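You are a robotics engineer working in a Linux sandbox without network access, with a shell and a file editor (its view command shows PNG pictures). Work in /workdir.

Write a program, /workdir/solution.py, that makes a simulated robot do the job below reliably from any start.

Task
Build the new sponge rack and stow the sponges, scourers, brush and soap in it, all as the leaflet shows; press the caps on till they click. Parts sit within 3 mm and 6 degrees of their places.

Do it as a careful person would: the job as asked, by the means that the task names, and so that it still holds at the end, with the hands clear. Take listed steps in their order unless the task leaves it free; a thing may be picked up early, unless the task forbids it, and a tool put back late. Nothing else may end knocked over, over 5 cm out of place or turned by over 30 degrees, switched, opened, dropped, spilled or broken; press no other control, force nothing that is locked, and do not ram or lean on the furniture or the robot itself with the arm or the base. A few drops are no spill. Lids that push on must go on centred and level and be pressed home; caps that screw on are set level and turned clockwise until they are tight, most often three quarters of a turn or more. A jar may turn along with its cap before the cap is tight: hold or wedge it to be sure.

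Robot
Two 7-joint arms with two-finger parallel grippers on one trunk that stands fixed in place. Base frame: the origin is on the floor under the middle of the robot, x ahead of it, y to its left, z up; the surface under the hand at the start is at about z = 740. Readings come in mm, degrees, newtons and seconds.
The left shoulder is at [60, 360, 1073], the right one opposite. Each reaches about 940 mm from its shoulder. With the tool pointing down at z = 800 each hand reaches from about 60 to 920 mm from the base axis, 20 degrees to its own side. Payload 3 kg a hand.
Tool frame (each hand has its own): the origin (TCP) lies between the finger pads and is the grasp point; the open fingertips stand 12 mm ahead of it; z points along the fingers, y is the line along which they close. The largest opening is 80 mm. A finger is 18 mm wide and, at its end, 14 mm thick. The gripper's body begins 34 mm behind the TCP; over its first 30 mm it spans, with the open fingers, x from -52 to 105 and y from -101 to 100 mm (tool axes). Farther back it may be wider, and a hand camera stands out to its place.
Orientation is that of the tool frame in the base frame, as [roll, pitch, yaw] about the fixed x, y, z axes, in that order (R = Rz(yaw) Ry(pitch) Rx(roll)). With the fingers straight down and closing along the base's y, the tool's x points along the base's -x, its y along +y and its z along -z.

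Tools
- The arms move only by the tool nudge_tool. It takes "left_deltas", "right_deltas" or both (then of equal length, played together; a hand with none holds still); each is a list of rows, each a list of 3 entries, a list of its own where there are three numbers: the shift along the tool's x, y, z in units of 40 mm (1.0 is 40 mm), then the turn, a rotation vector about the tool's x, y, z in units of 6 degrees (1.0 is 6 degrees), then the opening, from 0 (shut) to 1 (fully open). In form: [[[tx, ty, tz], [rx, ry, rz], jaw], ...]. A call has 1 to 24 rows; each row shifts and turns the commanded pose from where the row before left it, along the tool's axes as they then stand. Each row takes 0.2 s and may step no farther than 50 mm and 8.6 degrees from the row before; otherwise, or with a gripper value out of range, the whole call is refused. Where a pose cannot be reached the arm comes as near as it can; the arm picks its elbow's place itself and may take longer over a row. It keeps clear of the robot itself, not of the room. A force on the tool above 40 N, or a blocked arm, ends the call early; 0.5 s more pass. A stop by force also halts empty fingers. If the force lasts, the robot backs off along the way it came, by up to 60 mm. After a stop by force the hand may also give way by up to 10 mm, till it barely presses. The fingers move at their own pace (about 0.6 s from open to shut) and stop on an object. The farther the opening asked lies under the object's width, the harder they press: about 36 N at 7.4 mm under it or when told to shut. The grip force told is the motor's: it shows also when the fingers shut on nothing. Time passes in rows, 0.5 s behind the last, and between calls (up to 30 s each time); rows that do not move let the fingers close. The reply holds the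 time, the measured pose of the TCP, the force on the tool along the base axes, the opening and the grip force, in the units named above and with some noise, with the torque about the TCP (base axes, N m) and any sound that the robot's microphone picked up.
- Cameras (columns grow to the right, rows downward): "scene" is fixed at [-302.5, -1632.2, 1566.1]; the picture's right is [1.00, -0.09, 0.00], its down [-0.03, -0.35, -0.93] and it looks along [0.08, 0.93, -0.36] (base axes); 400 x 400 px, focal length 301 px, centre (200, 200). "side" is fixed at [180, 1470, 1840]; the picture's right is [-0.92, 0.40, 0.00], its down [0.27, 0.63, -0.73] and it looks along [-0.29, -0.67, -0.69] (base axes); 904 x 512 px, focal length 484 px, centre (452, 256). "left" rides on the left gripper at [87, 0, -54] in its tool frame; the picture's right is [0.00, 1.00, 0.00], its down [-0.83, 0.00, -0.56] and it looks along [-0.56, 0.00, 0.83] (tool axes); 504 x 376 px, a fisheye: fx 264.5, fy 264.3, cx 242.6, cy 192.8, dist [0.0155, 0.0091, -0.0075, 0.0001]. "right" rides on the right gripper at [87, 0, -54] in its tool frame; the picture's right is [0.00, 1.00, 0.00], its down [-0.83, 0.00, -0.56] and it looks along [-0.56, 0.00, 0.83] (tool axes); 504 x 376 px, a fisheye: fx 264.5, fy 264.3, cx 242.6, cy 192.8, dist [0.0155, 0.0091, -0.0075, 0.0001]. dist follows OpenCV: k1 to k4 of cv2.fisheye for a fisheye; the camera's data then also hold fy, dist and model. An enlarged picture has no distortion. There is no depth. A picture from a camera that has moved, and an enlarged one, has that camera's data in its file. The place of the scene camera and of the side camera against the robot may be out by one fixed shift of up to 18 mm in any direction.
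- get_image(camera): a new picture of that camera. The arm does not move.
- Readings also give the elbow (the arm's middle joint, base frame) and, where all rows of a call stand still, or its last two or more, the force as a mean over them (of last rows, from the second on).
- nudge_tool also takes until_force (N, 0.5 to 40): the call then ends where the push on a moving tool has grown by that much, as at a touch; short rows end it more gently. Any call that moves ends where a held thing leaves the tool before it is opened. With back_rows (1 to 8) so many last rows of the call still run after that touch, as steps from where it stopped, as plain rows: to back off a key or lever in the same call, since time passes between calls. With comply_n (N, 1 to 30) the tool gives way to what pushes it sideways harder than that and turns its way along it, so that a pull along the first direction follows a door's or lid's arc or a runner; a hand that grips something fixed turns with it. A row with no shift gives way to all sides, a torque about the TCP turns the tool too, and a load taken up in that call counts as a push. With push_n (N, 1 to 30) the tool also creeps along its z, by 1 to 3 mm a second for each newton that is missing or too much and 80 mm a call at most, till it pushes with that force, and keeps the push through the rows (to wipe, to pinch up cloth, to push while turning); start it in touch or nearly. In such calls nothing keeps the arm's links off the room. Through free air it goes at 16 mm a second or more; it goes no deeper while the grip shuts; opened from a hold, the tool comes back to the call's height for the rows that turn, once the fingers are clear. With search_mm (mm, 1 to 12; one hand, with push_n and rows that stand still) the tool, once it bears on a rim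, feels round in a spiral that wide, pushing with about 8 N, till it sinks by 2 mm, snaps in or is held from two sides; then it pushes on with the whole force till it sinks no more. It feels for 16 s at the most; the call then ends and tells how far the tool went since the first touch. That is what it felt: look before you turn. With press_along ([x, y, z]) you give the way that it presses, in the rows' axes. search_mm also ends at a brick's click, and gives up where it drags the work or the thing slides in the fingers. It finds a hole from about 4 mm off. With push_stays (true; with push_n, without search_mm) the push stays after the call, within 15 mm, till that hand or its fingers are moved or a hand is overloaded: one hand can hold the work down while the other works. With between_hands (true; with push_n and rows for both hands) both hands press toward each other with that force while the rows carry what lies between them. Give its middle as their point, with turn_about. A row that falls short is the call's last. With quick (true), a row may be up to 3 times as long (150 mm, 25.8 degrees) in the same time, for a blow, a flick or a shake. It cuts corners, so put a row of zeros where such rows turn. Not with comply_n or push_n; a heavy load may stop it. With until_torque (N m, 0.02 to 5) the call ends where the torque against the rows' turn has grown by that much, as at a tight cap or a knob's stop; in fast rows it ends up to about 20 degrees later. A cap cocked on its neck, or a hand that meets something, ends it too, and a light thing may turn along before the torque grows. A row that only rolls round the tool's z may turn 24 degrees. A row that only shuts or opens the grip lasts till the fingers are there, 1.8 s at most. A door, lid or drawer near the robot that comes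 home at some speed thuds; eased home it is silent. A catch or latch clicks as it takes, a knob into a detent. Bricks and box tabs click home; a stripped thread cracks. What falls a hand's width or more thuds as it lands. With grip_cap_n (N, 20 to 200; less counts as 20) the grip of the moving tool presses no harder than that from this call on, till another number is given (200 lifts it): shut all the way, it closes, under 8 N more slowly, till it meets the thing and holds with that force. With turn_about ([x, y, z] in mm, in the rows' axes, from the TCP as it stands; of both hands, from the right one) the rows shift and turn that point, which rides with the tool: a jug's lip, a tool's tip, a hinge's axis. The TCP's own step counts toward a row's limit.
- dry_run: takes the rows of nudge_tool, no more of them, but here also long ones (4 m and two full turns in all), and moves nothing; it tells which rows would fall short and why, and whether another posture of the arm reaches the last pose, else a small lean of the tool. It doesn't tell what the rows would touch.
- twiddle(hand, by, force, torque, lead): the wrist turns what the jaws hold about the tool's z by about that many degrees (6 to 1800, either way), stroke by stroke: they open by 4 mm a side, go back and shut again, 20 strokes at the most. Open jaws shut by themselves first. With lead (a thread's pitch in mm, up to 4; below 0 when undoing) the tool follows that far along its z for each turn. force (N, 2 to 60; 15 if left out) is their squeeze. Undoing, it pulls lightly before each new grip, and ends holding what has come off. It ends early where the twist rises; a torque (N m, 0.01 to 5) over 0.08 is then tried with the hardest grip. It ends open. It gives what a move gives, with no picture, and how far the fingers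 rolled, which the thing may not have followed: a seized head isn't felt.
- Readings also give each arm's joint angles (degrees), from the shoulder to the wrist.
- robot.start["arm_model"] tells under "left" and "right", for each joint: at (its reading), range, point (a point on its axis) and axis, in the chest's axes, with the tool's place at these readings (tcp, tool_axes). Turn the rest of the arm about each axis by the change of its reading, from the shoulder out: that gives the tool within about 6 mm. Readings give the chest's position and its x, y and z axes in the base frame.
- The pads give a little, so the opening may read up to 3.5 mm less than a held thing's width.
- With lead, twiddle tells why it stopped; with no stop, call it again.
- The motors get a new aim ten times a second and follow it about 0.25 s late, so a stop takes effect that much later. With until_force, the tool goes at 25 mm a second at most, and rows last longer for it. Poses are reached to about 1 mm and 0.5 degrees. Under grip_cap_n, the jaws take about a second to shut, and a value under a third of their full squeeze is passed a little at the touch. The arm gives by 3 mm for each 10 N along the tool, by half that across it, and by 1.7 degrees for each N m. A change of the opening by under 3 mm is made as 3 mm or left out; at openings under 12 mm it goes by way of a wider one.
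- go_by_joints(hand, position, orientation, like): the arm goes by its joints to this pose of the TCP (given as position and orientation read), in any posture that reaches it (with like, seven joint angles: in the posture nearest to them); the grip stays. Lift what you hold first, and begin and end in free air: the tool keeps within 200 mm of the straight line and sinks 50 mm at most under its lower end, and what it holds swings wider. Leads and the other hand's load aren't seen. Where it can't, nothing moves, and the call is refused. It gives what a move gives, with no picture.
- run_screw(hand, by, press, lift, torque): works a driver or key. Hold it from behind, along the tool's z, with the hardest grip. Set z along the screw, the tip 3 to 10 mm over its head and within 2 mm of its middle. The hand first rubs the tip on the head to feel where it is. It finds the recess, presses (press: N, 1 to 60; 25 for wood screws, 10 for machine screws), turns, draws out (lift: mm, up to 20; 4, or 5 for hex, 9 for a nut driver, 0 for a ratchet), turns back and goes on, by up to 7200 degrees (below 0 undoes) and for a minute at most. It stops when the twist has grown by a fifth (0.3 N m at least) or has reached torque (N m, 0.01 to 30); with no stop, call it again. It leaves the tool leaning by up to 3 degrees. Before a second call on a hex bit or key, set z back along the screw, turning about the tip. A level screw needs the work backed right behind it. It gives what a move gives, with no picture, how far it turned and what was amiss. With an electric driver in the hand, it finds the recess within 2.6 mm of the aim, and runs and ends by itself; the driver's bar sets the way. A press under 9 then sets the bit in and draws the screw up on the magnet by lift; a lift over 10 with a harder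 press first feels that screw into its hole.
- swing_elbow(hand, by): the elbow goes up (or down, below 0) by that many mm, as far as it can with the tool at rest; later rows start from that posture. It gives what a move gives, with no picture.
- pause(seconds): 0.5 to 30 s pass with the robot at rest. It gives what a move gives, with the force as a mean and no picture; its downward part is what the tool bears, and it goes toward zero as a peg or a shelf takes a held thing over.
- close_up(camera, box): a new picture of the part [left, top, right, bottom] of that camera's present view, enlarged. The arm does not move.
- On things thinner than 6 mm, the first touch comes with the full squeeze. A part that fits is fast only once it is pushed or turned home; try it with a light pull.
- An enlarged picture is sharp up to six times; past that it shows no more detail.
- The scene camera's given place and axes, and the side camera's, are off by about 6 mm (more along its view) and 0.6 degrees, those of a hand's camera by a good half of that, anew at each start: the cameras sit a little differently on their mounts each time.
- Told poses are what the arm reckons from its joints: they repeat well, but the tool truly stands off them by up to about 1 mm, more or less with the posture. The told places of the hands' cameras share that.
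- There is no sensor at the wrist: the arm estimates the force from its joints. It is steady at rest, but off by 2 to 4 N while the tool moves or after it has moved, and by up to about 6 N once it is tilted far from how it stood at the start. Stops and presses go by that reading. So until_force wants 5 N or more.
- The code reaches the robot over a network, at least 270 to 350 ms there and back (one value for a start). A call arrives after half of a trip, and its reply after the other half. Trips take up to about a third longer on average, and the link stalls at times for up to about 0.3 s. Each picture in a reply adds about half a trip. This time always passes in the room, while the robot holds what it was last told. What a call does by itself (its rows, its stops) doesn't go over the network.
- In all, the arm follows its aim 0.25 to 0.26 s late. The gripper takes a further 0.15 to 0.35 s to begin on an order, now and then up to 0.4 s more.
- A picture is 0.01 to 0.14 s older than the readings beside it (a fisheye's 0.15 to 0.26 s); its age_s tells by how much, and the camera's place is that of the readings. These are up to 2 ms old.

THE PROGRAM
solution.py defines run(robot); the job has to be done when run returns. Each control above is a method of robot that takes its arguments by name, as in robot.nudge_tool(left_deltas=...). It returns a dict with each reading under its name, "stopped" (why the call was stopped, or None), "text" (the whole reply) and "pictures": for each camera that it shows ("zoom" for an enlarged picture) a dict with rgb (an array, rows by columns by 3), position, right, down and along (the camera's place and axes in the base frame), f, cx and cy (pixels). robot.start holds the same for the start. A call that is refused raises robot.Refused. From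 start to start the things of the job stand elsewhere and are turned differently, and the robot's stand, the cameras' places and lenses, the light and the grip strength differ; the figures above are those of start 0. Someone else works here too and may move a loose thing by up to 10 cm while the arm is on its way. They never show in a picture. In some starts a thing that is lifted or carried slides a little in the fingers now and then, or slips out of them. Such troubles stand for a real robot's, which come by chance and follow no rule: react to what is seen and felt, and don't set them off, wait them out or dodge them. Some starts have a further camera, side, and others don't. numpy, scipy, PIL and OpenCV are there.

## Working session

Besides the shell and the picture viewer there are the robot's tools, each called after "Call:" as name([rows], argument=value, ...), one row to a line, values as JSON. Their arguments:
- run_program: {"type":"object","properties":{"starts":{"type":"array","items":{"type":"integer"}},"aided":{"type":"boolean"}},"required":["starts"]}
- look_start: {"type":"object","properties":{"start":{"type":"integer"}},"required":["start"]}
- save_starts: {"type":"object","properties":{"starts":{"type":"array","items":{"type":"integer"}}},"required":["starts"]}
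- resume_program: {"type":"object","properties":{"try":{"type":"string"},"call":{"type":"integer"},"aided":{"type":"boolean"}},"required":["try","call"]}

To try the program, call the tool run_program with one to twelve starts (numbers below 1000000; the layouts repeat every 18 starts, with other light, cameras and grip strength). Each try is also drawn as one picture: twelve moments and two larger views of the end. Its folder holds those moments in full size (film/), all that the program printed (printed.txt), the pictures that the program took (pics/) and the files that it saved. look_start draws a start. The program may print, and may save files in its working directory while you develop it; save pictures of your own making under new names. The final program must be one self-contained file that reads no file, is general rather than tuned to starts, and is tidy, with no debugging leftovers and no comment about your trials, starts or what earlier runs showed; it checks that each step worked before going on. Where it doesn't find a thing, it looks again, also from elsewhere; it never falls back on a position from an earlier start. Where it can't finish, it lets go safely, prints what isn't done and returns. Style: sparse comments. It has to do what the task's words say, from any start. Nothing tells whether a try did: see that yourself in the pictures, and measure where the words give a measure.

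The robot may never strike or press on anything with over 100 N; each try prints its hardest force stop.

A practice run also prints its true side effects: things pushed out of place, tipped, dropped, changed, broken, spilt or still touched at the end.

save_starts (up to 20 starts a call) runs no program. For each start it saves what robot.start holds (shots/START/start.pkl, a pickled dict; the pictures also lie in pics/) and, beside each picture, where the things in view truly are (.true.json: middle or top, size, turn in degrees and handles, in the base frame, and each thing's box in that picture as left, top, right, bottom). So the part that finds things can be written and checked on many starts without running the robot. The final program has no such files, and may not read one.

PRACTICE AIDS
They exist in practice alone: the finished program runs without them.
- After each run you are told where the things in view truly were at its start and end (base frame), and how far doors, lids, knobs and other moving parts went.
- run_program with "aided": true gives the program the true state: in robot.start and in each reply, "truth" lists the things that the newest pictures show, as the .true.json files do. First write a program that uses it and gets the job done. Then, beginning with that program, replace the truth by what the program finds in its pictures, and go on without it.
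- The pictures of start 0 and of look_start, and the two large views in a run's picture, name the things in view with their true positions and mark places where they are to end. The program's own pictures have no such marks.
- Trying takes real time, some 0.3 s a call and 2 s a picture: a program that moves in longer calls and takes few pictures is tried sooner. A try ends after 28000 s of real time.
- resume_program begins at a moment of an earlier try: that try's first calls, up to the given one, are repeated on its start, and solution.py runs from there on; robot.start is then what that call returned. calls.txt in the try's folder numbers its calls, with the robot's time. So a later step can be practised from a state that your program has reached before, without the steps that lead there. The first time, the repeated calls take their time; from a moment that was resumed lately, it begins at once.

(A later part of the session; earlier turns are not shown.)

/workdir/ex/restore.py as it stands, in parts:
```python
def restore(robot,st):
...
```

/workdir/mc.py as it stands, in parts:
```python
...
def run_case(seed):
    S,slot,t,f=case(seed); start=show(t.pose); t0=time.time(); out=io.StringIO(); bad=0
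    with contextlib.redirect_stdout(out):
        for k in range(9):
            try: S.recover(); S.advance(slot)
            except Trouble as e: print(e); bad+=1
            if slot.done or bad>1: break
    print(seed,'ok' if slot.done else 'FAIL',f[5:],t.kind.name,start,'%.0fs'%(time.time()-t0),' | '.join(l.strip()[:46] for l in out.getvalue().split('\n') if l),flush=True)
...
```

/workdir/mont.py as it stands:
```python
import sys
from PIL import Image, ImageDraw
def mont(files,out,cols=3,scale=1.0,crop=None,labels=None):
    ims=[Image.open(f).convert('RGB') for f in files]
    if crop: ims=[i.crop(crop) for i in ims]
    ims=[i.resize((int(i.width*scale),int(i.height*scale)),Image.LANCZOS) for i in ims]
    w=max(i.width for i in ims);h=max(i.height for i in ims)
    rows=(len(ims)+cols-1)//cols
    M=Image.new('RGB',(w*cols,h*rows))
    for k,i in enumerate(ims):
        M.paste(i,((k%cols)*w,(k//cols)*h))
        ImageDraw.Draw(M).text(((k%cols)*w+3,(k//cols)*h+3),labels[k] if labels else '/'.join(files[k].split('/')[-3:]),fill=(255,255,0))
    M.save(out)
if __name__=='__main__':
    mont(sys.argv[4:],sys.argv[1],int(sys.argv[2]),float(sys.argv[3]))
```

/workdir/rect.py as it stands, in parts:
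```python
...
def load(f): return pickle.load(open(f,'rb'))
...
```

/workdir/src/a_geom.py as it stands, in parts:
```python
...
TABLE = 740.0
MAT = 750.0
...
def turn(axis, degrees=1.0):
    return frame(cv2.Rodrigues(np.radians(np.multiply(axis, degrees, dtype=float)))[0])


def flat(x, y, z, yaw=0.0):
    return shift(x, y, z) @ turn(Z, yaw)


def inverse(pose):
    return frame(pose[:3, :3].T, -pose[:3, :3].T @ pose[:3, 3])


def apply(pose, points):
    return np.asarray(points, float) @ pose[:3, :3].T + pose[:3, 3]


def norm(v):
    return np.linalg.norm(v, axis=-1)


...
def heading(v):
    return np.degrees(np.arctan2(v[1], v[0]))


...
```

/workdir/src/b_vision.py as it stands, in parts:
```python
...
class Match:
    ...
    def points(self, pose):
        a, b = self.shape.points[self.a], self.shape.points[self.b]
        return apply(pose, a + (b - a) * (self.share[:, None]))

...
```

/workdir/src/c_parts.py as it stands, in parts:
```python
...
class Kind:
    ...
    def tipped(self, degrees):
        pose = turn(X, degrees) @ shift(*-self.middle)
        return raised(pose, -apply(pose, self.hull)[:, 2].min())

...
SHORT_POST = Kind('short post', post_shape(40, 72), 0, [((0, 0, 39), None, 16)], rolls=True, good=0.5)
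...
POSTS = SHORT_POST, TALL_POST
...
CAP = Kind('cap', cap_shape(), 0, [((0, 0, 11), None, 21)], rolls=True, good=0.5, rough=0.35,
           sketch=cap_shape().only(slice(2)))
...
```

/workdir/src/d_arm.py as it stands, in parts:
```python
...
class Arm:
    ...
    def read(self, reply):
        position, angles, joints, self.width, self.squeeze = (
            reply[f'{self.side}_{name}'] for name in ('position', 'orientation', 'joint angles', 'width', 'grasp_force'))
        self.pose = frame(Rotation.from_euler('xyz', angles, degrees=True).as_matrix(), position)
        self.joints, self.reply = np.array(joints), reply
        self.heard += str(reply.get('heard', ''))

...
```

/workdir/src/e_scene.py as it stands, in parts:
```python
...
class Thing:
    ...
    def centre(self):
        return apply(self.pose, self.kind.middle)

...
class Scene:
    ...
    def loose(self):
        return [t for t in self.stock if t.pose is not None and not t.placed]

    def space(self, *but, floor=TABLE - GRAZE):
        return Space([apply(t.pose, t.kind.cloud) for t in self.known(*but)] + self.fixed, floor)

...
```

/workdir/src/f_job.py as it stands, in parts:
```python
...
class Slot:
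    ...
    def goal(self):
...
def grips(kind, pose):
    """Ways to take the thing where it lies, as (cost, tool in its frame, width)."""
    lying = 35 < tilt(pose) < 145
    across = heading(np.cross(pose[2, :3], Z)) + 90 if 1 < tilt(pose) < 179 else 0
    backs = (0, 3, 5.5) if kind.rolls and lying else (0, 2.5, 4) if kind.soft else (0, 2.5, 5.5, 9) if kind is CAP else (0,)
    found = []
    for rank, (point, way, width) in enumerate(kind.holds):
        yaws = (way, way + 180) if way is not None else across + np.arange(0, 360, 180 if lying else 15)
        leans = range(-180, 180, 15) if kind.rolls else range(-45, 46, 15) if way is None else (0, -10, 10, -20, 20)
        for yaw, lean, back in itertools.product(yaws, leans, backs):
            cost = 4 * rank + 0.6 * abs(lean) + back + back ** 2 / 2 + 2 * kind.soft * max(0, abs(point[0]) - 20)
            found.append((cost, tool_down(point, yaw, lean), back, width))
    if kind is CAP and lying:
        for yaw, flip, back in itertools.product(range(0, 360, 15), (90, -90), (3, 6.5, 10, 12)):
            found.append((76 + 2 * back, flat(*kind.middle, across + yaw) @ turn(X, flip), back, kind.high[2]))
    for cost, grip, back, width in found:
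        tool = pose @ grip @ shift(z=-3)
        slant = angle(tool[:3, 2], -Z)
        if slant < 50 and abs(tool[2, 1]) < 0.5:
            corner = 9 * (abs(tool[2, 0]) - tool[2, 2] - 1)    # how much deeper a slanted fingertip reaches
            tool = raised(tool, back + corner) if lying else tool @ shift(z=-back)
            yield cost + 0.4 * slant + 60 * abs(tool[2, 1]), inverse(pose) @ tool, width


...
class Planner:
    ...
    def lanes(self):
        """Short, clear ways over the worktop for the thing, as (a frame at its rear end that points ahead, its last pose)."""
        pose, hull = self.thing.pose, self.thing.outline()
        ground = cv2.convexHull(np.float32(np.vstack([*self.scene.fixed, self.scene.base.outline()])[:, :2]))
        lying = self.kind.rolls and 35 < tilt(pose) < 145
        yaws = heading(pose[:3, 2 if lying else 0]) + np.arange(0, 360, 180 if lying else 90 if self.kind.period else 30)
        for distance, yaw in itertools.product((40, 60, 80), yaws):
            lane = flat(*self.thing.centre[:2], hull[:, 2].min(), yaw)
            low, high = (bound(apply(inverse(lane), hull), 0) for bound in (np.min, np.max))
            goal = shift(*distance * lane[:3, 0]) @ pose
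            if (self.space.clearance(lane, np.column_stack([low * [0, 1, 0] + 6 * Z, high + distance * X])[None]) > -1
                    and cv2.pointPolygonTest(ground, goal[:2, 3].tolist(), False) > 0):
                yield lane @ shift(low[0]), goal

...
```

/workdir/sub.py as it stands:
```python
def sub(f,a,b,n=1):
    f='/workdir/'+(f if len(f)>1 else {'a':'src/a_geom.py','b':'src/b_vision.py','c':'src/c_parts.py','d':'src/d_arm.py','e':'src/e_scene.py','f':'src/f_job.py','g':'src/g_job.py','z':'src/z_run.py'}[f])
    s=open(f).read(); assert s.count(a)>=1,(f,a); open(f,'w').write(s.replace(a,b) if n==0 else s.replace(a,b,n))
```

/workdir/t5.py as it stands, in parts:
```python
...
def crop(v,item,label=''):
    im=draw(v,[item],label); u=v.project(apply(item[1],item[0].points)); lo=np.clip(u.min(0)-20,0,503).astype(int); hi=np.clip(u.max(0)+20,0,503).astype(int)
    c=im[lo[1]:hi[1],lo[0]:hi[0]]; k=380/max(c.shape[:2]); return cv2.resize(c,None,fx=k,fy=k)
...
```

```bash
cd /workdir && P=runs/029_start104/pics; python mont.py v/a.png 3 0.9 $P/{358,360,362,430,442,445}_zoom.png; grep -n "robot\b" ex/log.py | head -20; cat ex/e5.py; cat ex/e6.py
```

```text
35:    def __init__(s,robot): s.r=robot; s.start=robot.start; s.Refused=robot.Refused
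91:      arms=[{k:v for k,v in a.__dict__.items() if k not in('robot','reply','lens')} for a in s.arms],lens=[{k:v for k,v in a.lens.items() if k!='rgb'} for a in s.arms],clock=CLOCK[0])
_run=run
def run(robot): _run(Spy(robot)); log('END cpu %.0f'%time.process_time(),'MB',__import__('resource').getrusage(0).ru_maxrss//1024)
def run(robot):
    S=Job(robot); S.floor=TABLE+130; out=[]
    f=open('dry.txt','w')
    for arm in S.arms:
        S.use(arm); s=arm.sign
        S.travel(arm,tool_down((450,s*100,1000),-s*30))
        for x,y,yaw,lean in itertools.product((270,330,400,500),(0,-150,-250,-330),(-60,0,-120),(0,15)):
            if lean and x>330: continue
            goal=tool_down((x,s*y,780),s*yaw,lean); top=raised(goal,120)
            poses=sweep(arm.aim,top,arm.shoulder,False)+between(top,goal,30)
            j=arm.joints; J=[]
            for p in poses:
                j=arm.reach(p,j) if j is not None else None
                J.append(j)
            use=poses if len(poses)<=24 else [poses[int(k)] for k in np.linspace(0,len(poses)-1,24)]
            rows=[]; a=arm.aim
            for p in use:
                st=inverse(a)@p; a=p; rows.append([(st[:3,3]/40).tolist(),(rotvec(st)/6).tolist(),1])
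            r=robot.dry_run(**{arm.side+'_deltas':rows})
            print(arm.side,x,y,yaw,lean,len(rows),None if j is None else j.round().tolist(),r['text'][:330].replace('\n',' '),file=f,flush=True)
```

View /workdir/v/a.png

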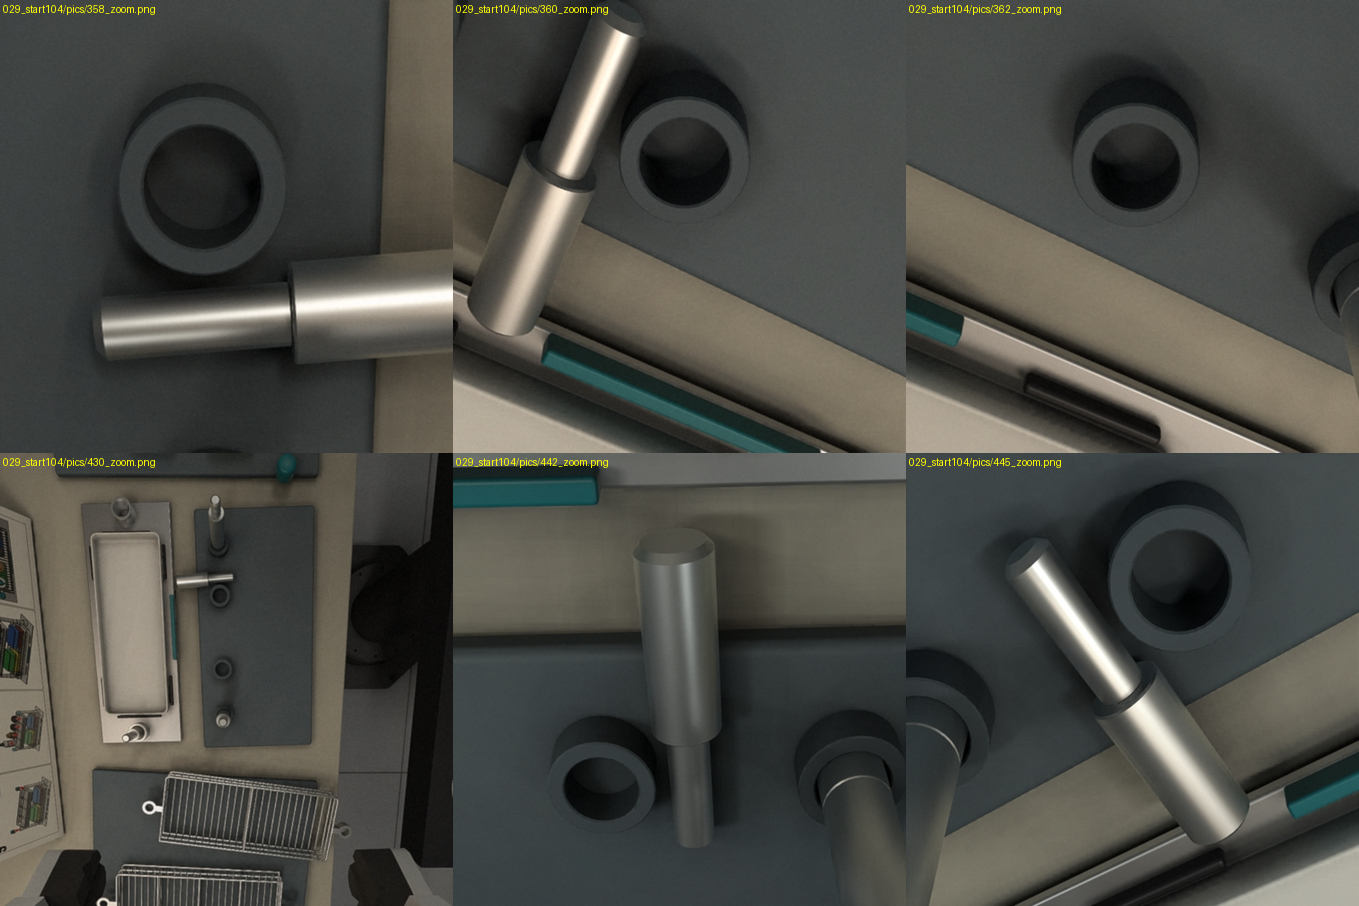

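```bash
cd /workdir && cat mc.py; echo ------; cat mcv.py; echo -----; cat moves.py | head -30; grep -h "left the tool\|slipped out" runs/02[0-9]*/printed.txt | wc -l; ls -d runs/02[0-9]* | wc -l
```

```text
"""Someone moves the thing that is about to be taken: python mc.py SEED SECONDS"""
exec(open('sim.py').read().split("if __name__")[0])
import io,contextlib
_sh=Job.shove
def shove(s,t,w): print('SHOVE',t.kind.name,w.arm.side); _sh(s,t,w); t.true=t.pose
Job.shove=shove
RUNS=[r for r in sorted(glob.glob('runs/01[679]*')+glob.glob('runs/02[1-9]*')) if glob.glob(r+'/state*')]
def case(seed):
    rng=np.random.default_rng(seed); RNG[0]=rng
    while True:
        f=rng.choice(sorted(glob.glob(rng.choice(RUNS[:32])+'/state*'))); S=JOB[0]=restore(None,load(f))
        step=next((st for st in S.steps if not all(l.done for l in st)),None)
        if not step or any(l.thing and not l.done for l in step) or any(t.pose is None for t in S.stock): continue
        slot=next(l for l in step if not l.done)
        if slot.kind in POSTS: continue
        S.fixed=[apply(p,box(*(np.linspace(-h,h,int(h/2.5)) for h in half+4),(0,))) for p,half in S.mats]+S.fixed[len(S.mats):]
        things=[t for t in S.loose() if t.kind is slot.kind]; t=things[rng.integers(len(things))]; sp=S.space(t)
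        onmat=t.outline()[:,2].min()>746
        for k in range(40):
            a=rng.uniform(0,360); pose=shift(*rng.uniform(25,100)*turn(Z,a)[:3,0])@about(shift(*t.centre),turn(Z,rng.normal(0,8)))@t.pose
            c=apply(pose,t.kind.middle); pts=apply(pose,t.kind.cloud); pts=pts[pts[:,2]>pts[:,2].min()+6]
            inmat=any((abs(apply(inverse(p),c)[:2])<h-10).all() for p,h in S.mats)
            if sp.tree.query(pts)[0].min()>4 and inmat==onmat and c[0]>285 and c[1]>-380 and not S.base.holds(c*[1,1,0]+745*Z): break
        else: continue
        t.pose=pose; slot.thing=t; slot.tries=0
        return S,slot,t,f
def run_case(seed):
    S,slot,t,f=case(seed); start=show(t.pose); t0=time.time(); out=io.StringIO(); bad=0
    with contextlib.redirect_stdout(out):
        for k in range(9):
            try: S.recover(); S.advance(slot)
            except Trouble as e: print(e); bad+=1
            if slot.done or bad>1: break
    print(seed,'ok' if slot.done else 'FAIL',f[5:],t.kind.name,start,'%.0fs'%(time.time()-t0),' | '.join(l.strip()[:46] for l in out.getvalue().split('\n') if l),flush=True)
if __name__=='__main__':
    t0=time.time(); seed=int(sys.argv[1])
    while time.time()-t0<float(sys.argv[2]): run_case(seed); seed+=1
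------
exec(open('mc.py').read().split("\nif __name__")[0])
def plan_view(S,t,R=260):
    c=t.centre; im=np.full((2*R,2*R,3),255,np.uint8)
    P=np.vstack([S.space(t).points]); P=P[np.argsort(P[:,2])]
    for p,col in [(p,(int(230-min(p[2]-740,200)),)*2+(230,)) for p in P]+[(p,(255,0,0)) for p in apply(t.pose,t.kind.cloud)]:
        cv2.circle(im,(int(R-(p[1]-c[1])),int(R-(p[0]-c[0]))),2,col,-1)
    a=t.pose[:3,2]*30; cv2.line(im,(R,R),(int(R-a[1]),int(R-a[0])),(0,0,0))
    return im
if __name__=='__main__':
    ims=[]
    for seed in sys.argv[1:]:
        S,slot,t,f=case(int(seed)); ims.append(plan_view(S,t)); cv2.putText(ims[-1],seed,(5,20),0,.7,(0,0,0))
        print(seed,show(S.base.pose),t.centre.round(),Planner(S,t,S.left).can_pick())
    tile(ims)
-----
from dev import *
import re
for r in sorted(glob.glob('runs/01[6-9]*')+glob.glob('runs/02*')):
    st=sorted(glob.glob(r+'/state*'),key=lambda f:int(re.findall(r'state(\d+)',f)[0]))
    if not st: continue
    S=[load(f) for f in st]; out=[]
    for a,b in zip(S,S[1:]):
        for k,((p,pl),(q,ql)) in enumerate(zip(a['things'][2:],b['things'][2:])):
            if p is not None and q is not None and not pl and not ql:
                d=apply(q,STOCK[k].middle)-apply(p,STOCK[k].middle)
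                if norm(d)>8: out.append('%d %s %s+%s'%(a['clock'],STOCK[k].name,apply(p,STOCK[k].middle).round().astype(int).tolist(),d.round().astype(int).tolist()))
    print(r[5:],'; '.join(out).replace(', ',',')[:220])
35
71
```

```bash
cd /workdir && cat > mf.py <<'EOF'
"""A thing falls near where it was taken: python mf.py SEED SECONDS KINDS"""
exec(open('mc.py').read().split("def case")[0])
RUNS=[r for r in sorted(glob.glob('runs/02[6-8]*')) if glob.glob(r+'/state*')]
WANT=os.environ.get('K','post').split(',')
def case(seed):
    rng=np.random.default_rng(seed); RNG[0]=rng
    while True:
        f=rng.choice(sorted(glob.glob(('runs/027_start32' if seed==0 else rng.choice(RUNS))+'/state*'))); S=JOB[0]=restore(None,load(f))
        step=next((st for st in S.steps if not all(l.done for l in st)),None)
        if not step or any(l.thing and not l.done for l in step) or any(t.pose is None for t in S.stock): continue
        slot=next(l for l in step if not l.done)
        if not any(slot.kind.name.endswith(w) for w in WANT): continue
        things=[t for t in S.loose() if t.kind is slot.kind]
        things.sort(key=lambda t: t.centre[1] * np.sign(S.base.centre[1] - slot.goal[1, 3])); t=things[0]; sp=S.space(t); k=t.kind
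        if seed==0:
            if k is not SHORT_POST or len(things)>1: continue
            pose=flat(484,91,MAT,-86)@k.tipped(90)
        else:
          for n in range(60):
            a=rng.uniform(0,360); c=t.centre+rng.uniform(20,40+k.size)*turn(Z,a)[:3,0]
            onmat=any((abs(apply(inverse(p),c)[:2])<h).all() for p,h in S.mats)
            pose=flat(*c[:2],MAT if onmat else TABLE,a+90+rng.normal(0,50))@k.tipped(90 if k.rolls else 0)
            pts=apply(pose,k.cloud); pts=pts[pts[:,2]>pts[:,2].min()+4]
            P=sp.points[sp.points[:,2]>pts[:,2].min()-2]
            if cKDTree(P[:,:2]).query(pts[:,:2])[0].min()>1.5 and c[0]>280: break
          else: continue
        t.pose=pose; slot.thing=t; slot.tries=0
        return S,slot,t,f
exec('def run_case'+open('mc.py').read().split("def run_case")[1])
EOF
export OMP_NUM_THREADS=1 OPENBLAS_NUM_THREADS=1; (python mf.py 0 400 > v/mf0.txt 2>&1 &) ; python mf.py 500 400 > v/mf1.txt 2>&1; sleep 45; cat v/mf0.txt v/mf1.txt | cut -c1-210
```

```text
0 FAIL 027_start32/state263.pkl short post [519.9, 93.5, 758.0, -86.0, 90.0] 13s no hand can bring the short post to its place | no hand can bring the short post to its place
1 ok 026_start25/state288.pkl short post [469.6, 122.3, 758.0, -118.7, 90.0] 24s short post left DETOUR slant 15->15 open +8 ro
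2 FAIL 026_start25/state288.pkl short post [423.8, 55.6, 758.0, 113.1, 90.0] 17s no hand can bring the short post to its place | no hand can bring the short post to its place
3 ok 026_start27/state274.pkl short post [392.8, 238.8, 758.0, -117.4, 90.0] 22s SHOVE short post left | short post right DETOUR slant 15->15 open +8 r
4 ok 026_start20/state592.pkl tall post [375.4, 26.0, 758.0, 170.3, 90.0] 3s 
5 ok 026_start31/state543.pkl tall post [476.3, 236.4, 758.0, -103.3, 90.0] 4s 
6 ok 026_start27/state672.pkl tall post [375.8, 340.5, 758.0, 93.2, 90.0] 8s 
7 ok 028_start64/state630.pkl tall post [403.3, 178.5, 758.0, -75.0, 90.0] 4s 
8 FAIL 028_start56/state282.pkl short post [470.9, 228.1, 758.0, -66.2, 90.0] 15s no hand can bring the short post to its place | no hand can bring the short post to its place
9 ok 028_start65/state354.pkl short post [455.2, 234.3, 758.0, 62.4, 90.0] 10s SHOVE short post left
10 FAIL 028_start61/state236.pkl short post [503.9, 208.7, 748.0, -14.3, 90.0] 16s no hand can bring the short post to its place | no hand can bring the short post to its place
11 ok 028_start61/state236.pkl short post [422.7, 190.8, 758.0, -166.2, 90.0] 22s short post left DETOUR slant 45->45 open +4 ro | short post left DETOUR slant 15->75 open +8 ro
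12 ok 027_start32/state550.pkl tall post [454.9, 305.0, 758.0, -59.2, 90.0] 3s 
13 ok 026_start66/state282.pkl short post [339.4, 337.2, 758.0, 8.6, 90.0] 13s short post right DETOUR slant 15->75 open +8 r
14 ok 028_start57/state609.pkl tall post [437.4, 101.6, 758.0, -107.8, 90.0] 5s (ik fails) [364.4, 125.0, 781.3, 162.2, 165.0] | (ik fails) [364.4, 125.1, 777.5, 162.2, 165.0] | (ik fails) [364.4, 125.1, 773.8,
15 ok 027_start35/state228.pkl short post [343.4, 155.7, 758.0, -45.9, 90.0] 5s 
16 ok 027_start52/state274.pkl short post [354.1, 49.8, 758.0, 138.8, 90.0] 17s SHOVE short post left | short post left DETOUR slant 15->75 open +20 r
17 ok 027_start33/state549.pkl tall post [422.5, 290.3, 758.0, -90.2, 90.0] 28s 
18 ok 028_start57/state609.pkl tall post [424.2, 174.0, 758.0, -36.9, 90.0] 6s 
19 ok 027_start33/state286.pkl short post [420.1, 177.0, 758.0, -22.5, 90.0] 10s short post right DETOUR slant 15->75 open +8 r
20 FAIL 028_start62/state276.pkl short post [358.8, 266.0, 758.0, 35.2, 90.0] 29s no hand can bring the short post to its place | no hand can bring the short post to its place
21 ok 027_start33/state587.pkl tall post [413.7, 31.4, 758.0, -152.1, 90.0] 4s 
22 ok 027_start32/state587.pkl tall post [447.1, 11.3, 758.0, -176.2, 90.0] 18s SHOVE tall post left | tall post right DETOUR slant 30->30 open +8 ro
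23 ok 027_start35/state646.pkl tall post [425.1, 35.5, 758.0, -68.9, 90.0] 6s 
24 ok 027_start33/state549.pkl tall post [401.4, 275.6, 758.0, -28.1, 90.0] 6s 
25 ok 026_start26/state723.pkl tall post [365.3, 101.0, 758.0, -156.7, 90.0] 4s 
26 ok 028_start64/state630.pkl tall post [378.0, 194.0, 758.0, -19.6, 90.0] 4s 
27 ok 026_start66/state320.pkl short post [395.1, 281.8, 758.0, -129.4, 90.0] 97s short post left DETOUR slant 15->15 open +8 ro
500 ok 028_start54/state676.pkl tall post [471.8, 77.5, 758.0, -70.9, 90.0] 4s 
501 ok 027_start35/state646.pkl tall post [388.9, 32.6, 758.0, -82.9, 90.0] 5s 
502 FAIL 026_start28/state240.pkl short post [356.7, 313.0, 758.0, -36.0, 90.0] 16s no hand can bring the short post to its place | no hand can bring the short post to its place
503 ok 028_start56/state323.pkl short post [395.0, 80.0, 758.0, 23.0, 90.0] 23s short post right DETOUR slant 30->33 open +8 r
504 ok 028_start54/state637.pkl tall post [410.0, 281.7, 758.0, -17.8, 90.0] 4s 
505 ok 027_start60/state238.pkl short post [376.9, 155.9, 758.0, 2.0, 90.0] 23s short post left DETOUR slant 15->15 open +13 r
506 ok 026_start18/state319.pkl short post [436.2, 111.6, 758.0, -147.5, 90.0] 9s short post left DETOUR slant 15->75 open +28 r
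507 ok 028_start56/state753.pkl tall post [439.6, 71.8, 758.0, -13.5, 90.0] 4s 
508 ok 027_start33/state227.pkl short post [497.5, 177.3, 748.0, 174.0, 90.0] 33s no hand can bring the short post to its place | short post left DETOUR slant 30->30 open +8 ro | short post left DETOUR slant 15
509 ok 027_start60/state650.pkl tall post [409.4, 34.6, 758.0, -101.1, 90.0] 4s 
510 FAIL 026_start26/state318.pkl short post [319.9, 141.4, 758.0, 123.0, 90.0] 164s the left arm stands badly for carrying the sho | short post left DETOUR slant 45->47 open +13 r | the left camera finds no pl
511 ok 028_start54/state637.pkl tall post [386.6, 327.3, 758.0, -16.6, 90.0] 5s 
512 ok 026_start26/state685.pkl tall post [351.4, 279.0, 758.0, -154.3, 90.0] 23s tall post right DETOUR slant 15->21 open +13 r
513 ok 028_start57/state609.pkl tall post [491.9, 173.4, 758.0, -20.7, 90.0] 5s 
514 ok 028_start62/state651.pkl tall post [409.6, 65.6, 758.0, 13.9, 90.0] 5s 
515 ok 028_start62/state613.pkl tall post [320.5, 296.6, 758.0, 140.6, 90.0] 6s 
516 ok 028_start65/state696.pkl tall post [459.5, 158.1, 758.0, -73.4, 90.0] 5s 
517 FAIL 028_start54/state265.pkl short post [444.4, 212.3, 758.0, -151.1, 90.0] 16s no hand can bring the short post to its place | no hand can bring the short post to its place
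518 FAIL 027_start60/state238.pkl short post [380.2, 154.2, 758.0, -134.9, 90.0] 21s no hand can bring the short post to its place | no hand can bring the short post to its place
519 ok 028_start54/state676.pkl tall post [514.5, 28.9, 758.0, -61.6, 90.0] 4s 
520 ok 028_start54/state265.pkl short post [423.1, 187.7, 758.0, -84.7, 90.0] 15s short post right DETOUR slant 30->60 open +20 
521 ok 026_start31/state235.pkl short post [503.0, 191.2, 758.0, -114.8, 90.0] 15s short post left DETOUR slant 15->15 open +8 ro
```

```bash
cd /workdir && cat > p.py <<'EOF'
from sub import sub
sub('g', '''if t is not thing and t.kind not in POSTS
                    and min''', '''if t is not thing
                    and min''')
sub('g', "near.sort(key=lambda t: norm(t.centre - thing.centre) - 2 * t.centre[2])", "near.sort(key=lambda t: (t.kind in POSTS, norm(t.centre - thing.centre) - 2 * t.centre[2]))")
sub('f', '''    for rank, (point, way, width) in enumerate(kind.holds):
''', '''    ends = [(23 * Z, None, 16), (10 * Z, None, 16), ((kind.high[2] - 11) * Z, None, 10)] * (kind in POSTS and bool(lying))
    for rank, (point, way, width) in enumerate([*kind.holds, *ends]):
''')
EOF
python p.py; cat >> mf.py <<'EOF'
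EOF
cat > mf2.py <<'EOF'
_n=__name__; __name__='x'
exec(open('mf.py').read())
for s in sys.argv[1:]: run_case(int(s))
EOF
sed -i 's/l.strip()\[:46\]/l.strip()[:int(os.environ.get("W",46))]/' mc.py
export OMP_NUM_THREADS=1 OPENBLAS_NUM_THREADS=1 W=110; (python mf2.py 0 2 8 10 20 3 9 11 > v/mf0.txt 2>&1 &) ; python mf2.py 502 517 518 508 16 510 > v/mf1.txt 2>&1; sleep 30; cat v/mf0.txt v/mf1.txt | cut -c1-500
```

```text
0 ok 027_start32/state263.pkl short post [519.9, 93.5, 758.0, -86.0, 90.0] 64s short post left DETOUR slant 0->0 open +8 room 2.7/3.4 part +6 grip [0.0, 6.0, 10.0]
2 ok 026_start25/state288.pkl short post [423.8, 55.6, 758.0, 113.1, 90.0] 6s 
8 ok 028_start56/state282.pkl short post [470.9, 228.1, 758.0, -66.2, 90.0] 51s tall post left DETOUR slant 0->0 open +20 room 25.0/25.0 part +6 grip [-0.0, 0.0, 79.0] | short post left DETOUR slant 45->45 open +8 room 4.0/5.9 part +6 grip [0.0, 11.0, 59.0] | (ik fails) [569.1, 300.3, 975.1, -60.0, 172.5] | (ik fails) [569.1, 300.3, 1000.1, -60.0, 174.0] | (ik fails) [569.1, 300.3, 1025.1, -60.0, 175.5] | (ik fails) [569.1, 300.3, 1050.1, -60.0, 177.0] | (ik fails) [569.1, 300.3, 1075.0, -60.0, 
10 FAIL 028_start61/state236.pkl short post [503.9, 208.7, 748.0, -14.3, 90.0] 139s no hand can bring the short post to its place | tall post left DETOUR slant 0->0 open +20 room 25.0/25.0 part +6 grip [0.0, 0.0, 79.0] | short post left DETOUR slant 0->0 open +20 room 13.6/13.7 part +6 grip [-0.0, -0.0, 42.0] | no hand can bring the short post to its place
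502 ok 026_start28/state240.pkl short post [356.7, 313.0, 758.0, -36.0, 90.0] 86s short post right DETOUR slant 0->0 open +8 room 3.4/3.5 part +6 grip [0.0, 6.0, 10.0]
517 ok 028_start54/state265.pkl short post [444.4, 212.3, 758.0, -151.1, 90.0] 28s short post left DETOUR slant 15->15 open +8 room 2.6/3.5 part +6 grip [0.0, 8.0, 62.0]
518 ok 027_start60/state238.pkl short post [380.2, 154.2, 758.0, -134.9, 90.0] 21s short post right DETOUR slant 15->15 open +8 room 3.2/3.4 part +6 grip [0.0, 8.0, 62.0]
508 ok 027_start33/state227.pkl short post [497.5, 177.3, 748.0, 174.0, 90.0] 52s tall post left DETOUR slant 0->0 open +20 room 25.0/25.0 part +6 grip [-0.0, 0.0, 79.0] | SHOVE short post left | short post left DETOUR slant 0->90 open +4 room 0.2/9.5 part +6 grip [-0.0, 3.0, 61.0]
16 ok 027_start52/state274.pkl short post [354.1, 49.8, 758.0, 138.8, 90.0] 8s 
510 ok 026_start26/state318.pkl short post [319.9, 141.4, 758.0, 123.0, 90.0] 61s short post right DETOUR slant 0->0 open +8 room 3.3/3.5 part +6 grip [-0.0, 6.0, 10.0]
```

```bash
cd /workdir && cat > p.py <<'EOF'
from sub import sub
sub('f', "    if kind is CAP and lying:\n", "    if kind in (CAP, SHORT_POST) and lying:\n")
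sub('f', "itertools.product((40, 60, 80), yaws)", "itertools.product((40, 60, 80, 120, 160) if kind in POSTS else (40, 60, 80), yaws)")
sub('f', "cost = 4 * rank + 0.6", "cost = (12 if ends else 4) * rank + 0.6")
sub('mf.py', "            pts=apply(pose,k.cloud)", """            if seed>=1000:
                loc=apply(inverse(S.base.pose),t.centre); c=apply(S.base.pose,(loc[0]+rng.uniform(-60,60),np.sign(loc[1])*rng.uniform(62,90),0))
                pose=flat(*c[:2],TABLE,heading(S.base.pose[:3,0])+rng.choice([90,-90])+rng.normal(0,8))@k.tipped(90)
            pts=apply(pose,k.cloud)""")
EOF
python p.py
export OMP_NUM_THREADS=1 OPENBLAS_NUM_THREADS=1 W=100; (python mf.py 1000 420 > v/mf0.txt 2>&1 &) ; timeout 540 python mf.py 1500 420 > v/mf1.txt 2>&1; sleep 30; cat v/mf0.txt v/mf1.txt | cut -c1-400
```

```text
Traceback (most recent call last):
  File "/workdir/mf.py", line 32, in <module>
    exec('def run_case'+open('mc.py').read().split("def run_case")[1])
    ~~~~^^^^^^^^^^^^^^^^^^^^^^^^^^^^^^^^^^^^^^^^^^^^^^^^^^^^^^^^^^^^^^
  File "<string>", line 11, in <module>
  File "<string>", line 5, in run_case
  File "/workdir/src/g_job.py", line 310, in advance
    thing, way, views = self.prepare(things, slot)
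                        ~~~~~~~~~~~~^^^^^^^^^^^^^^
  File "/workdir/src/g_job.py", line 60, in prepare
    thing, way = self.plan(things, slot, arm)
                 ~~~~~~~~~^^^^^^^^^^^^^^^^^^^
  File "/workdir/src/g_job.py", line 49, in plan
    for thing, way, final in self.options(things, slot, arm):
                             ~~~~~~~~~~~~^^^^^^^^^^^^^^^^^^^
  File "/workdir/src/g_job.py", line 37, in options
    yield thing, planners[thing].shove(goals, slot.depth), False
                 ~~~~~~~~~~~~~~~~~~~~~^^^^^^^^^^^^^^^^^^^
  File "/workdir/src/f_job.py", line 260, in shove
    for lane, goal in self.lanes() if np.ptp(self.thing.outline()[:, 2]) < 45 else ():
                      ^^^^^^^^^^^^^^^^^^^^^^^^^^^^^^^^^^^^^^^^^^^^^^^^^^^^^^^^^^^^^^^
  File "/workdir/src/f_job.py", line 249, in lanes
    for distance, yaw in itertools.product((40, 60, 80, 120, 160) if kind in POSTS else (40, 60, 80), yaws):
1500 ok 026_start28/state240.pkl short post [447.8, 277.0, 748.0, -0.4, 90.0] 88s short post right DETOUR slant 30->30 open +8 room 4.1/8.5 part +6 grip [1.0, 16.0, 36.0]
Traceback (most recent call last):
  File "/workdir/mf.py", line 32, in <module>
    exec('def run_case'+open('mc.py').read().split("def run_case")[1])
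    ~~~~^^^^^^^^^^^^^^^^^^^^^^^^^^^^^^^^^^^^^^^^^^^^^^^^^^^^^^^^^^^^^^
  File "<string>", line 11, in <module>
  File "<string>", line 5, in run_case
  File "/workdir/src/g_job.py", line 310, in advance
    thing, way, views = self.prepare(things, slot)
                        ~~~~~~~~~~~~^^^^^^^^^^^^^^
  File "/workdir/src/g_job.py", line 60, in prepare
    thing, way = self.plan(things, slot, arm)
                 ~~~~~~~~~^^^^^^^^^^^^^^^^^^^
  File "/workdir/src/g_job.py", line 49, in plan
    for thing, way, final in self.options(things, slot, arm):
                             ~~~~~~~~~~~~^^^^^^^^^^^^^^^^^^^
  File "/workdir/src/g_job.py", line 37, in options
    yield thing, planners[thing].shove(goals, slot.depth), False
                 ~~~~~~~~~~~~~~~~~~~~~^^^^^^^^^^^^^^^^^^^
  File "/workdir/src/f_job.py", line 260, in shove
    for lane, goal in self.lanes() if np.ptp(self.thing.outline()[:, 2]) < 45 else ():
                      ^^^^^^^^^^^^^^^^^^^^^^^^^^^^^^^^^^^^^^^^^^^^^^^^^^^^^^^^^^^^^^^
  File "/workdir/src/f_job.py", line 249, in lanes
    for distance, yaw in itertools.product((40, 60, 80, 120, 160) if kind in POSTS else (40, 60, 80), yaws):
                                                                     ^^^^
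NameError: name 'kind' is not defined. Did you mean: 'self.kind'?
```

```bash
cd /workdir && pkill -f mf2.py; cat > p.py <<'EOF'
from sub import sub
sub('f', "itertools.product((40, 60, 80, 120, 160) if kind in POSTS else (40, 60, 80), yaws)", "itertools.product((40, 60, 80) + (120, 160) * (self.kind in POSTS), yaws)")
EOF
python p.py
export OMP_NUM_THREADS=1 OPENBLAS_NUM_THREADS=1 W=100; (timeout 560 python mf.py 1000 460 > v/mf0.txt 2>&1 &) ; timeout 560 python mf.py 1501 460 > v/mf1.txt 2>&1; sleep 10; cat v/mf0.txt v/mf1.txt | cut -c1-400
```

```text
1000 ok 028_start62/state613.pkl tall post [451.8, 356.2, 748.0, 6.1, 90.0] 25s tall post left DETOUR slant 45->45 open +8 room -1.6/5.5 part +6 grip [-0.0, 11.0, 8.0]
1001 ok 027_start32/state226.pkl short post [513.8, 132.8, 748.0, -179.1, 90.0] 80s short post left DETOUR slant 0->0 open +8 room 1.1/3.5 part +6 grip [-0.0, 6.0, 36.0]
1002 ok 028_start54/state265.pkl short post [501.7, 137.2, 748.0, -178.0, 90.0] 81s short post left DETOUR slant 15->0 open +8 room 4.5/12.1 part +6 grip [-1.0, 15.0, 36.0]
1003 ok 027_start55/state278.pkl short post [456.1, -9.1, 748.0, -175.4, 90.0] 68s short post left DETOUR slant 0->0 open +8 room 2.9/3.5 part +6 grip [-0.0, 6.0, 36.0]
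1004 ok 028_start54/state265.pkl short post [500.6, 175.4, 748.0, -179.4, 90.0] 77s short post left DETOUR slant 0->0 open +8 room 2.6/10.5 part +6 grip [-0.0, 13.0, 36.0]
1005 ok 027_start35/state646.pkl tall post [445.6, -59.1, 748.0, -175.1, 90.0] 60s tall post right DETOUR slant 45->45 open +4 room -1.2/2.8 part +6 grip [-0.0, 9.0, 8.0]
1006 ok 027_start33/state227.pkl short post [506.6, 183.3, 748.0, -171.9, 90.0] 118s short post left DETOUR slant 15->15 open +8 room 6.2/7.2 part +6 grip [-1.0, 17.0, 36.0] | the left arm stands badly for carrying the short post
1501 FAIL 027_start58/state583.pkl tall post [508.4, -13.2, 748.0, -177.7, 90.0] 211s no hand can bring the tall post to its place | no hand can bring the tall post to its place
1502 FAIL 027_start33/state587.pkl tall post [504.0, 24.2, 748.0, 179.2, 90.0] 166s no hand can bring the tall post to its place | no hand can bring the tall post to its place
1503 ok 027_start32/state226.pkl short post [515.0, 145.6, 748.0, -170.0, 90.0] 70s short post left DETOUR slant 30->0 open +8 room 1.0/12.0 part +6 grip [-1.0, 16.0, 36.0]
1504 ok 027_start58/state269.pkl short post [507.6, 11.8, 748.0, -174.6, 90.0] 69s short post left DETOUR slant 30->30 open +8 room 6.5/9.2 part +6 grip [-2.0, 18.0, 36.0]
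```

```bash
cd /workdir && cat > p.py <<'EOF'
from sub import sub
sub('f', "(90, -90), (3, 6.5, 10, 12)):", "(90, -90), (3, 6.5, 10, 12) if kind is CAP else (3, 6.5, 9)):")
EOF
python p.py; cat > mfv.py <<'EOF'
_n=__name__; __name__='x'
exec(open('mf.py').read())
__name__='__main__'
exec(open('mcv.py').read().split('\n',1)[1])
EOF
python mfv.py 1501 1502 1000
```

```text
1501 [572.2, 89.8, 738.6, -89.0, 0.0] [506.  41. 748.] False
1502 [579.6, 159.4, 739.5, -93.1, 0.0] [505.  78. 748.] False
1000 [525.6, 199.8, 738.8, -89.9, 0.0] [458. 302. 748.] False
```

View /workdir/v/a.png

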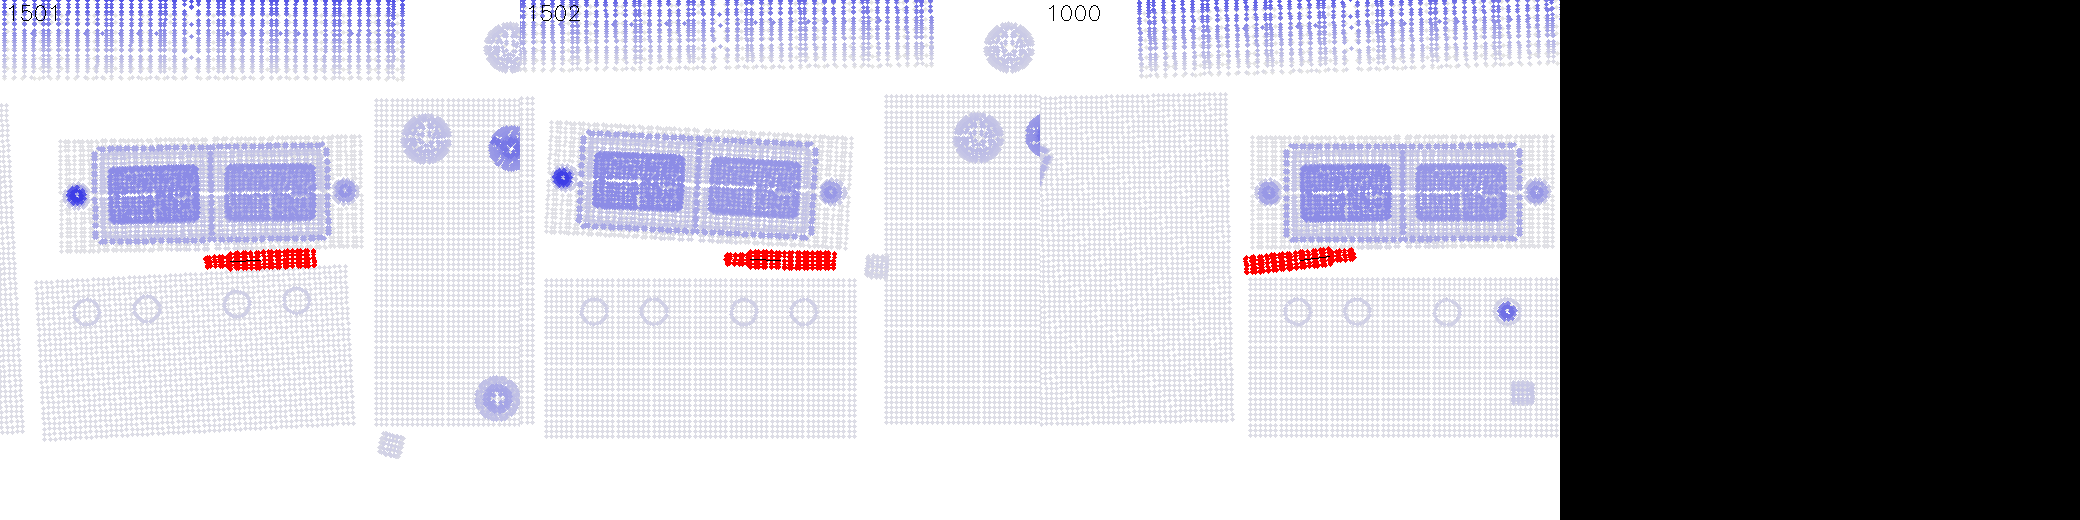

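```bash
cd /workdir && cat > p.py <<'EOF'
from sub import sub
sub('f', "itertools.product((40, 60, 80) + (120, 160) * (self.kind in POSTS), yaws)", "itertools.product((40, 60, 80), yaws)")
EOF
python p.py
export OMP_NUM_THREADS=1 OPENBLAS_NUM_THREADS=1 W=40; (K=cap,scourer timeout 560 python mf.py 100 480 > v/mf0.txt 2>&1 &) ; K=brush,soap,sponge timeout 560 python mf.py 300 480 > v/mf1.txt 2>&1; sleep 10; for k in cap scourer brush soap sponge; do echo $k $(cat v/mf0.txt v/mf1.txt | grep -c "ok .* $k \[") $(cat v/mf0.txt v/mf1.txt | grep -c "FAIL .* $k \["); done; cat v/mf0.txt v/mf1.txt | grep "FAIL\|SHOVE\|post" | cut -c1-260
```

```text
cap 19 0
scourer 20 1
brush 17 0
soap 12 1
sponge 49 0
124 FAIL 028_start54/state979.pkl scourer [772.8, -88.6, 742.6, 111.9, 0.0] 214s no hand can bring the scourer to its pla | no hand can bring the scourer to its pla
304 FAIL 028_start61/state947.pkl soap [671.4, -140.2, 771.1, -154.5, 90.0] 27s no hand can bring the soap to its place | no hand can bring the soap to its place
```

```bash
cd /workdir && K=cap,scourer python mfv.py 124; cp v/a.png v/b.png;  K=brush,soap,sponge python mfv.py 304; python mont.py v/c.png 2 1 v/b.png v/a.png; python - <<'EOF'
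from PIL import Image
a=Image.open('/workdir/v/a.png').crop((0,0,520,520)); b=Image.open('/workdir/v/b.png').crop((0,0,520,520))
m=Image.new('RGB',(1040,520)); m.paste(b,(0,0)); m.paste(a,(520,0)); m.save('/workdir/v/c.png')
EOF
```

```text
124 [568.3, 143.7, 736.1, -86.2, 0.0] [773. -89. 760.] True
304 [575.4, 150.1, 736.5, -90.2, 0.0] [649. -94. 771.] False
```

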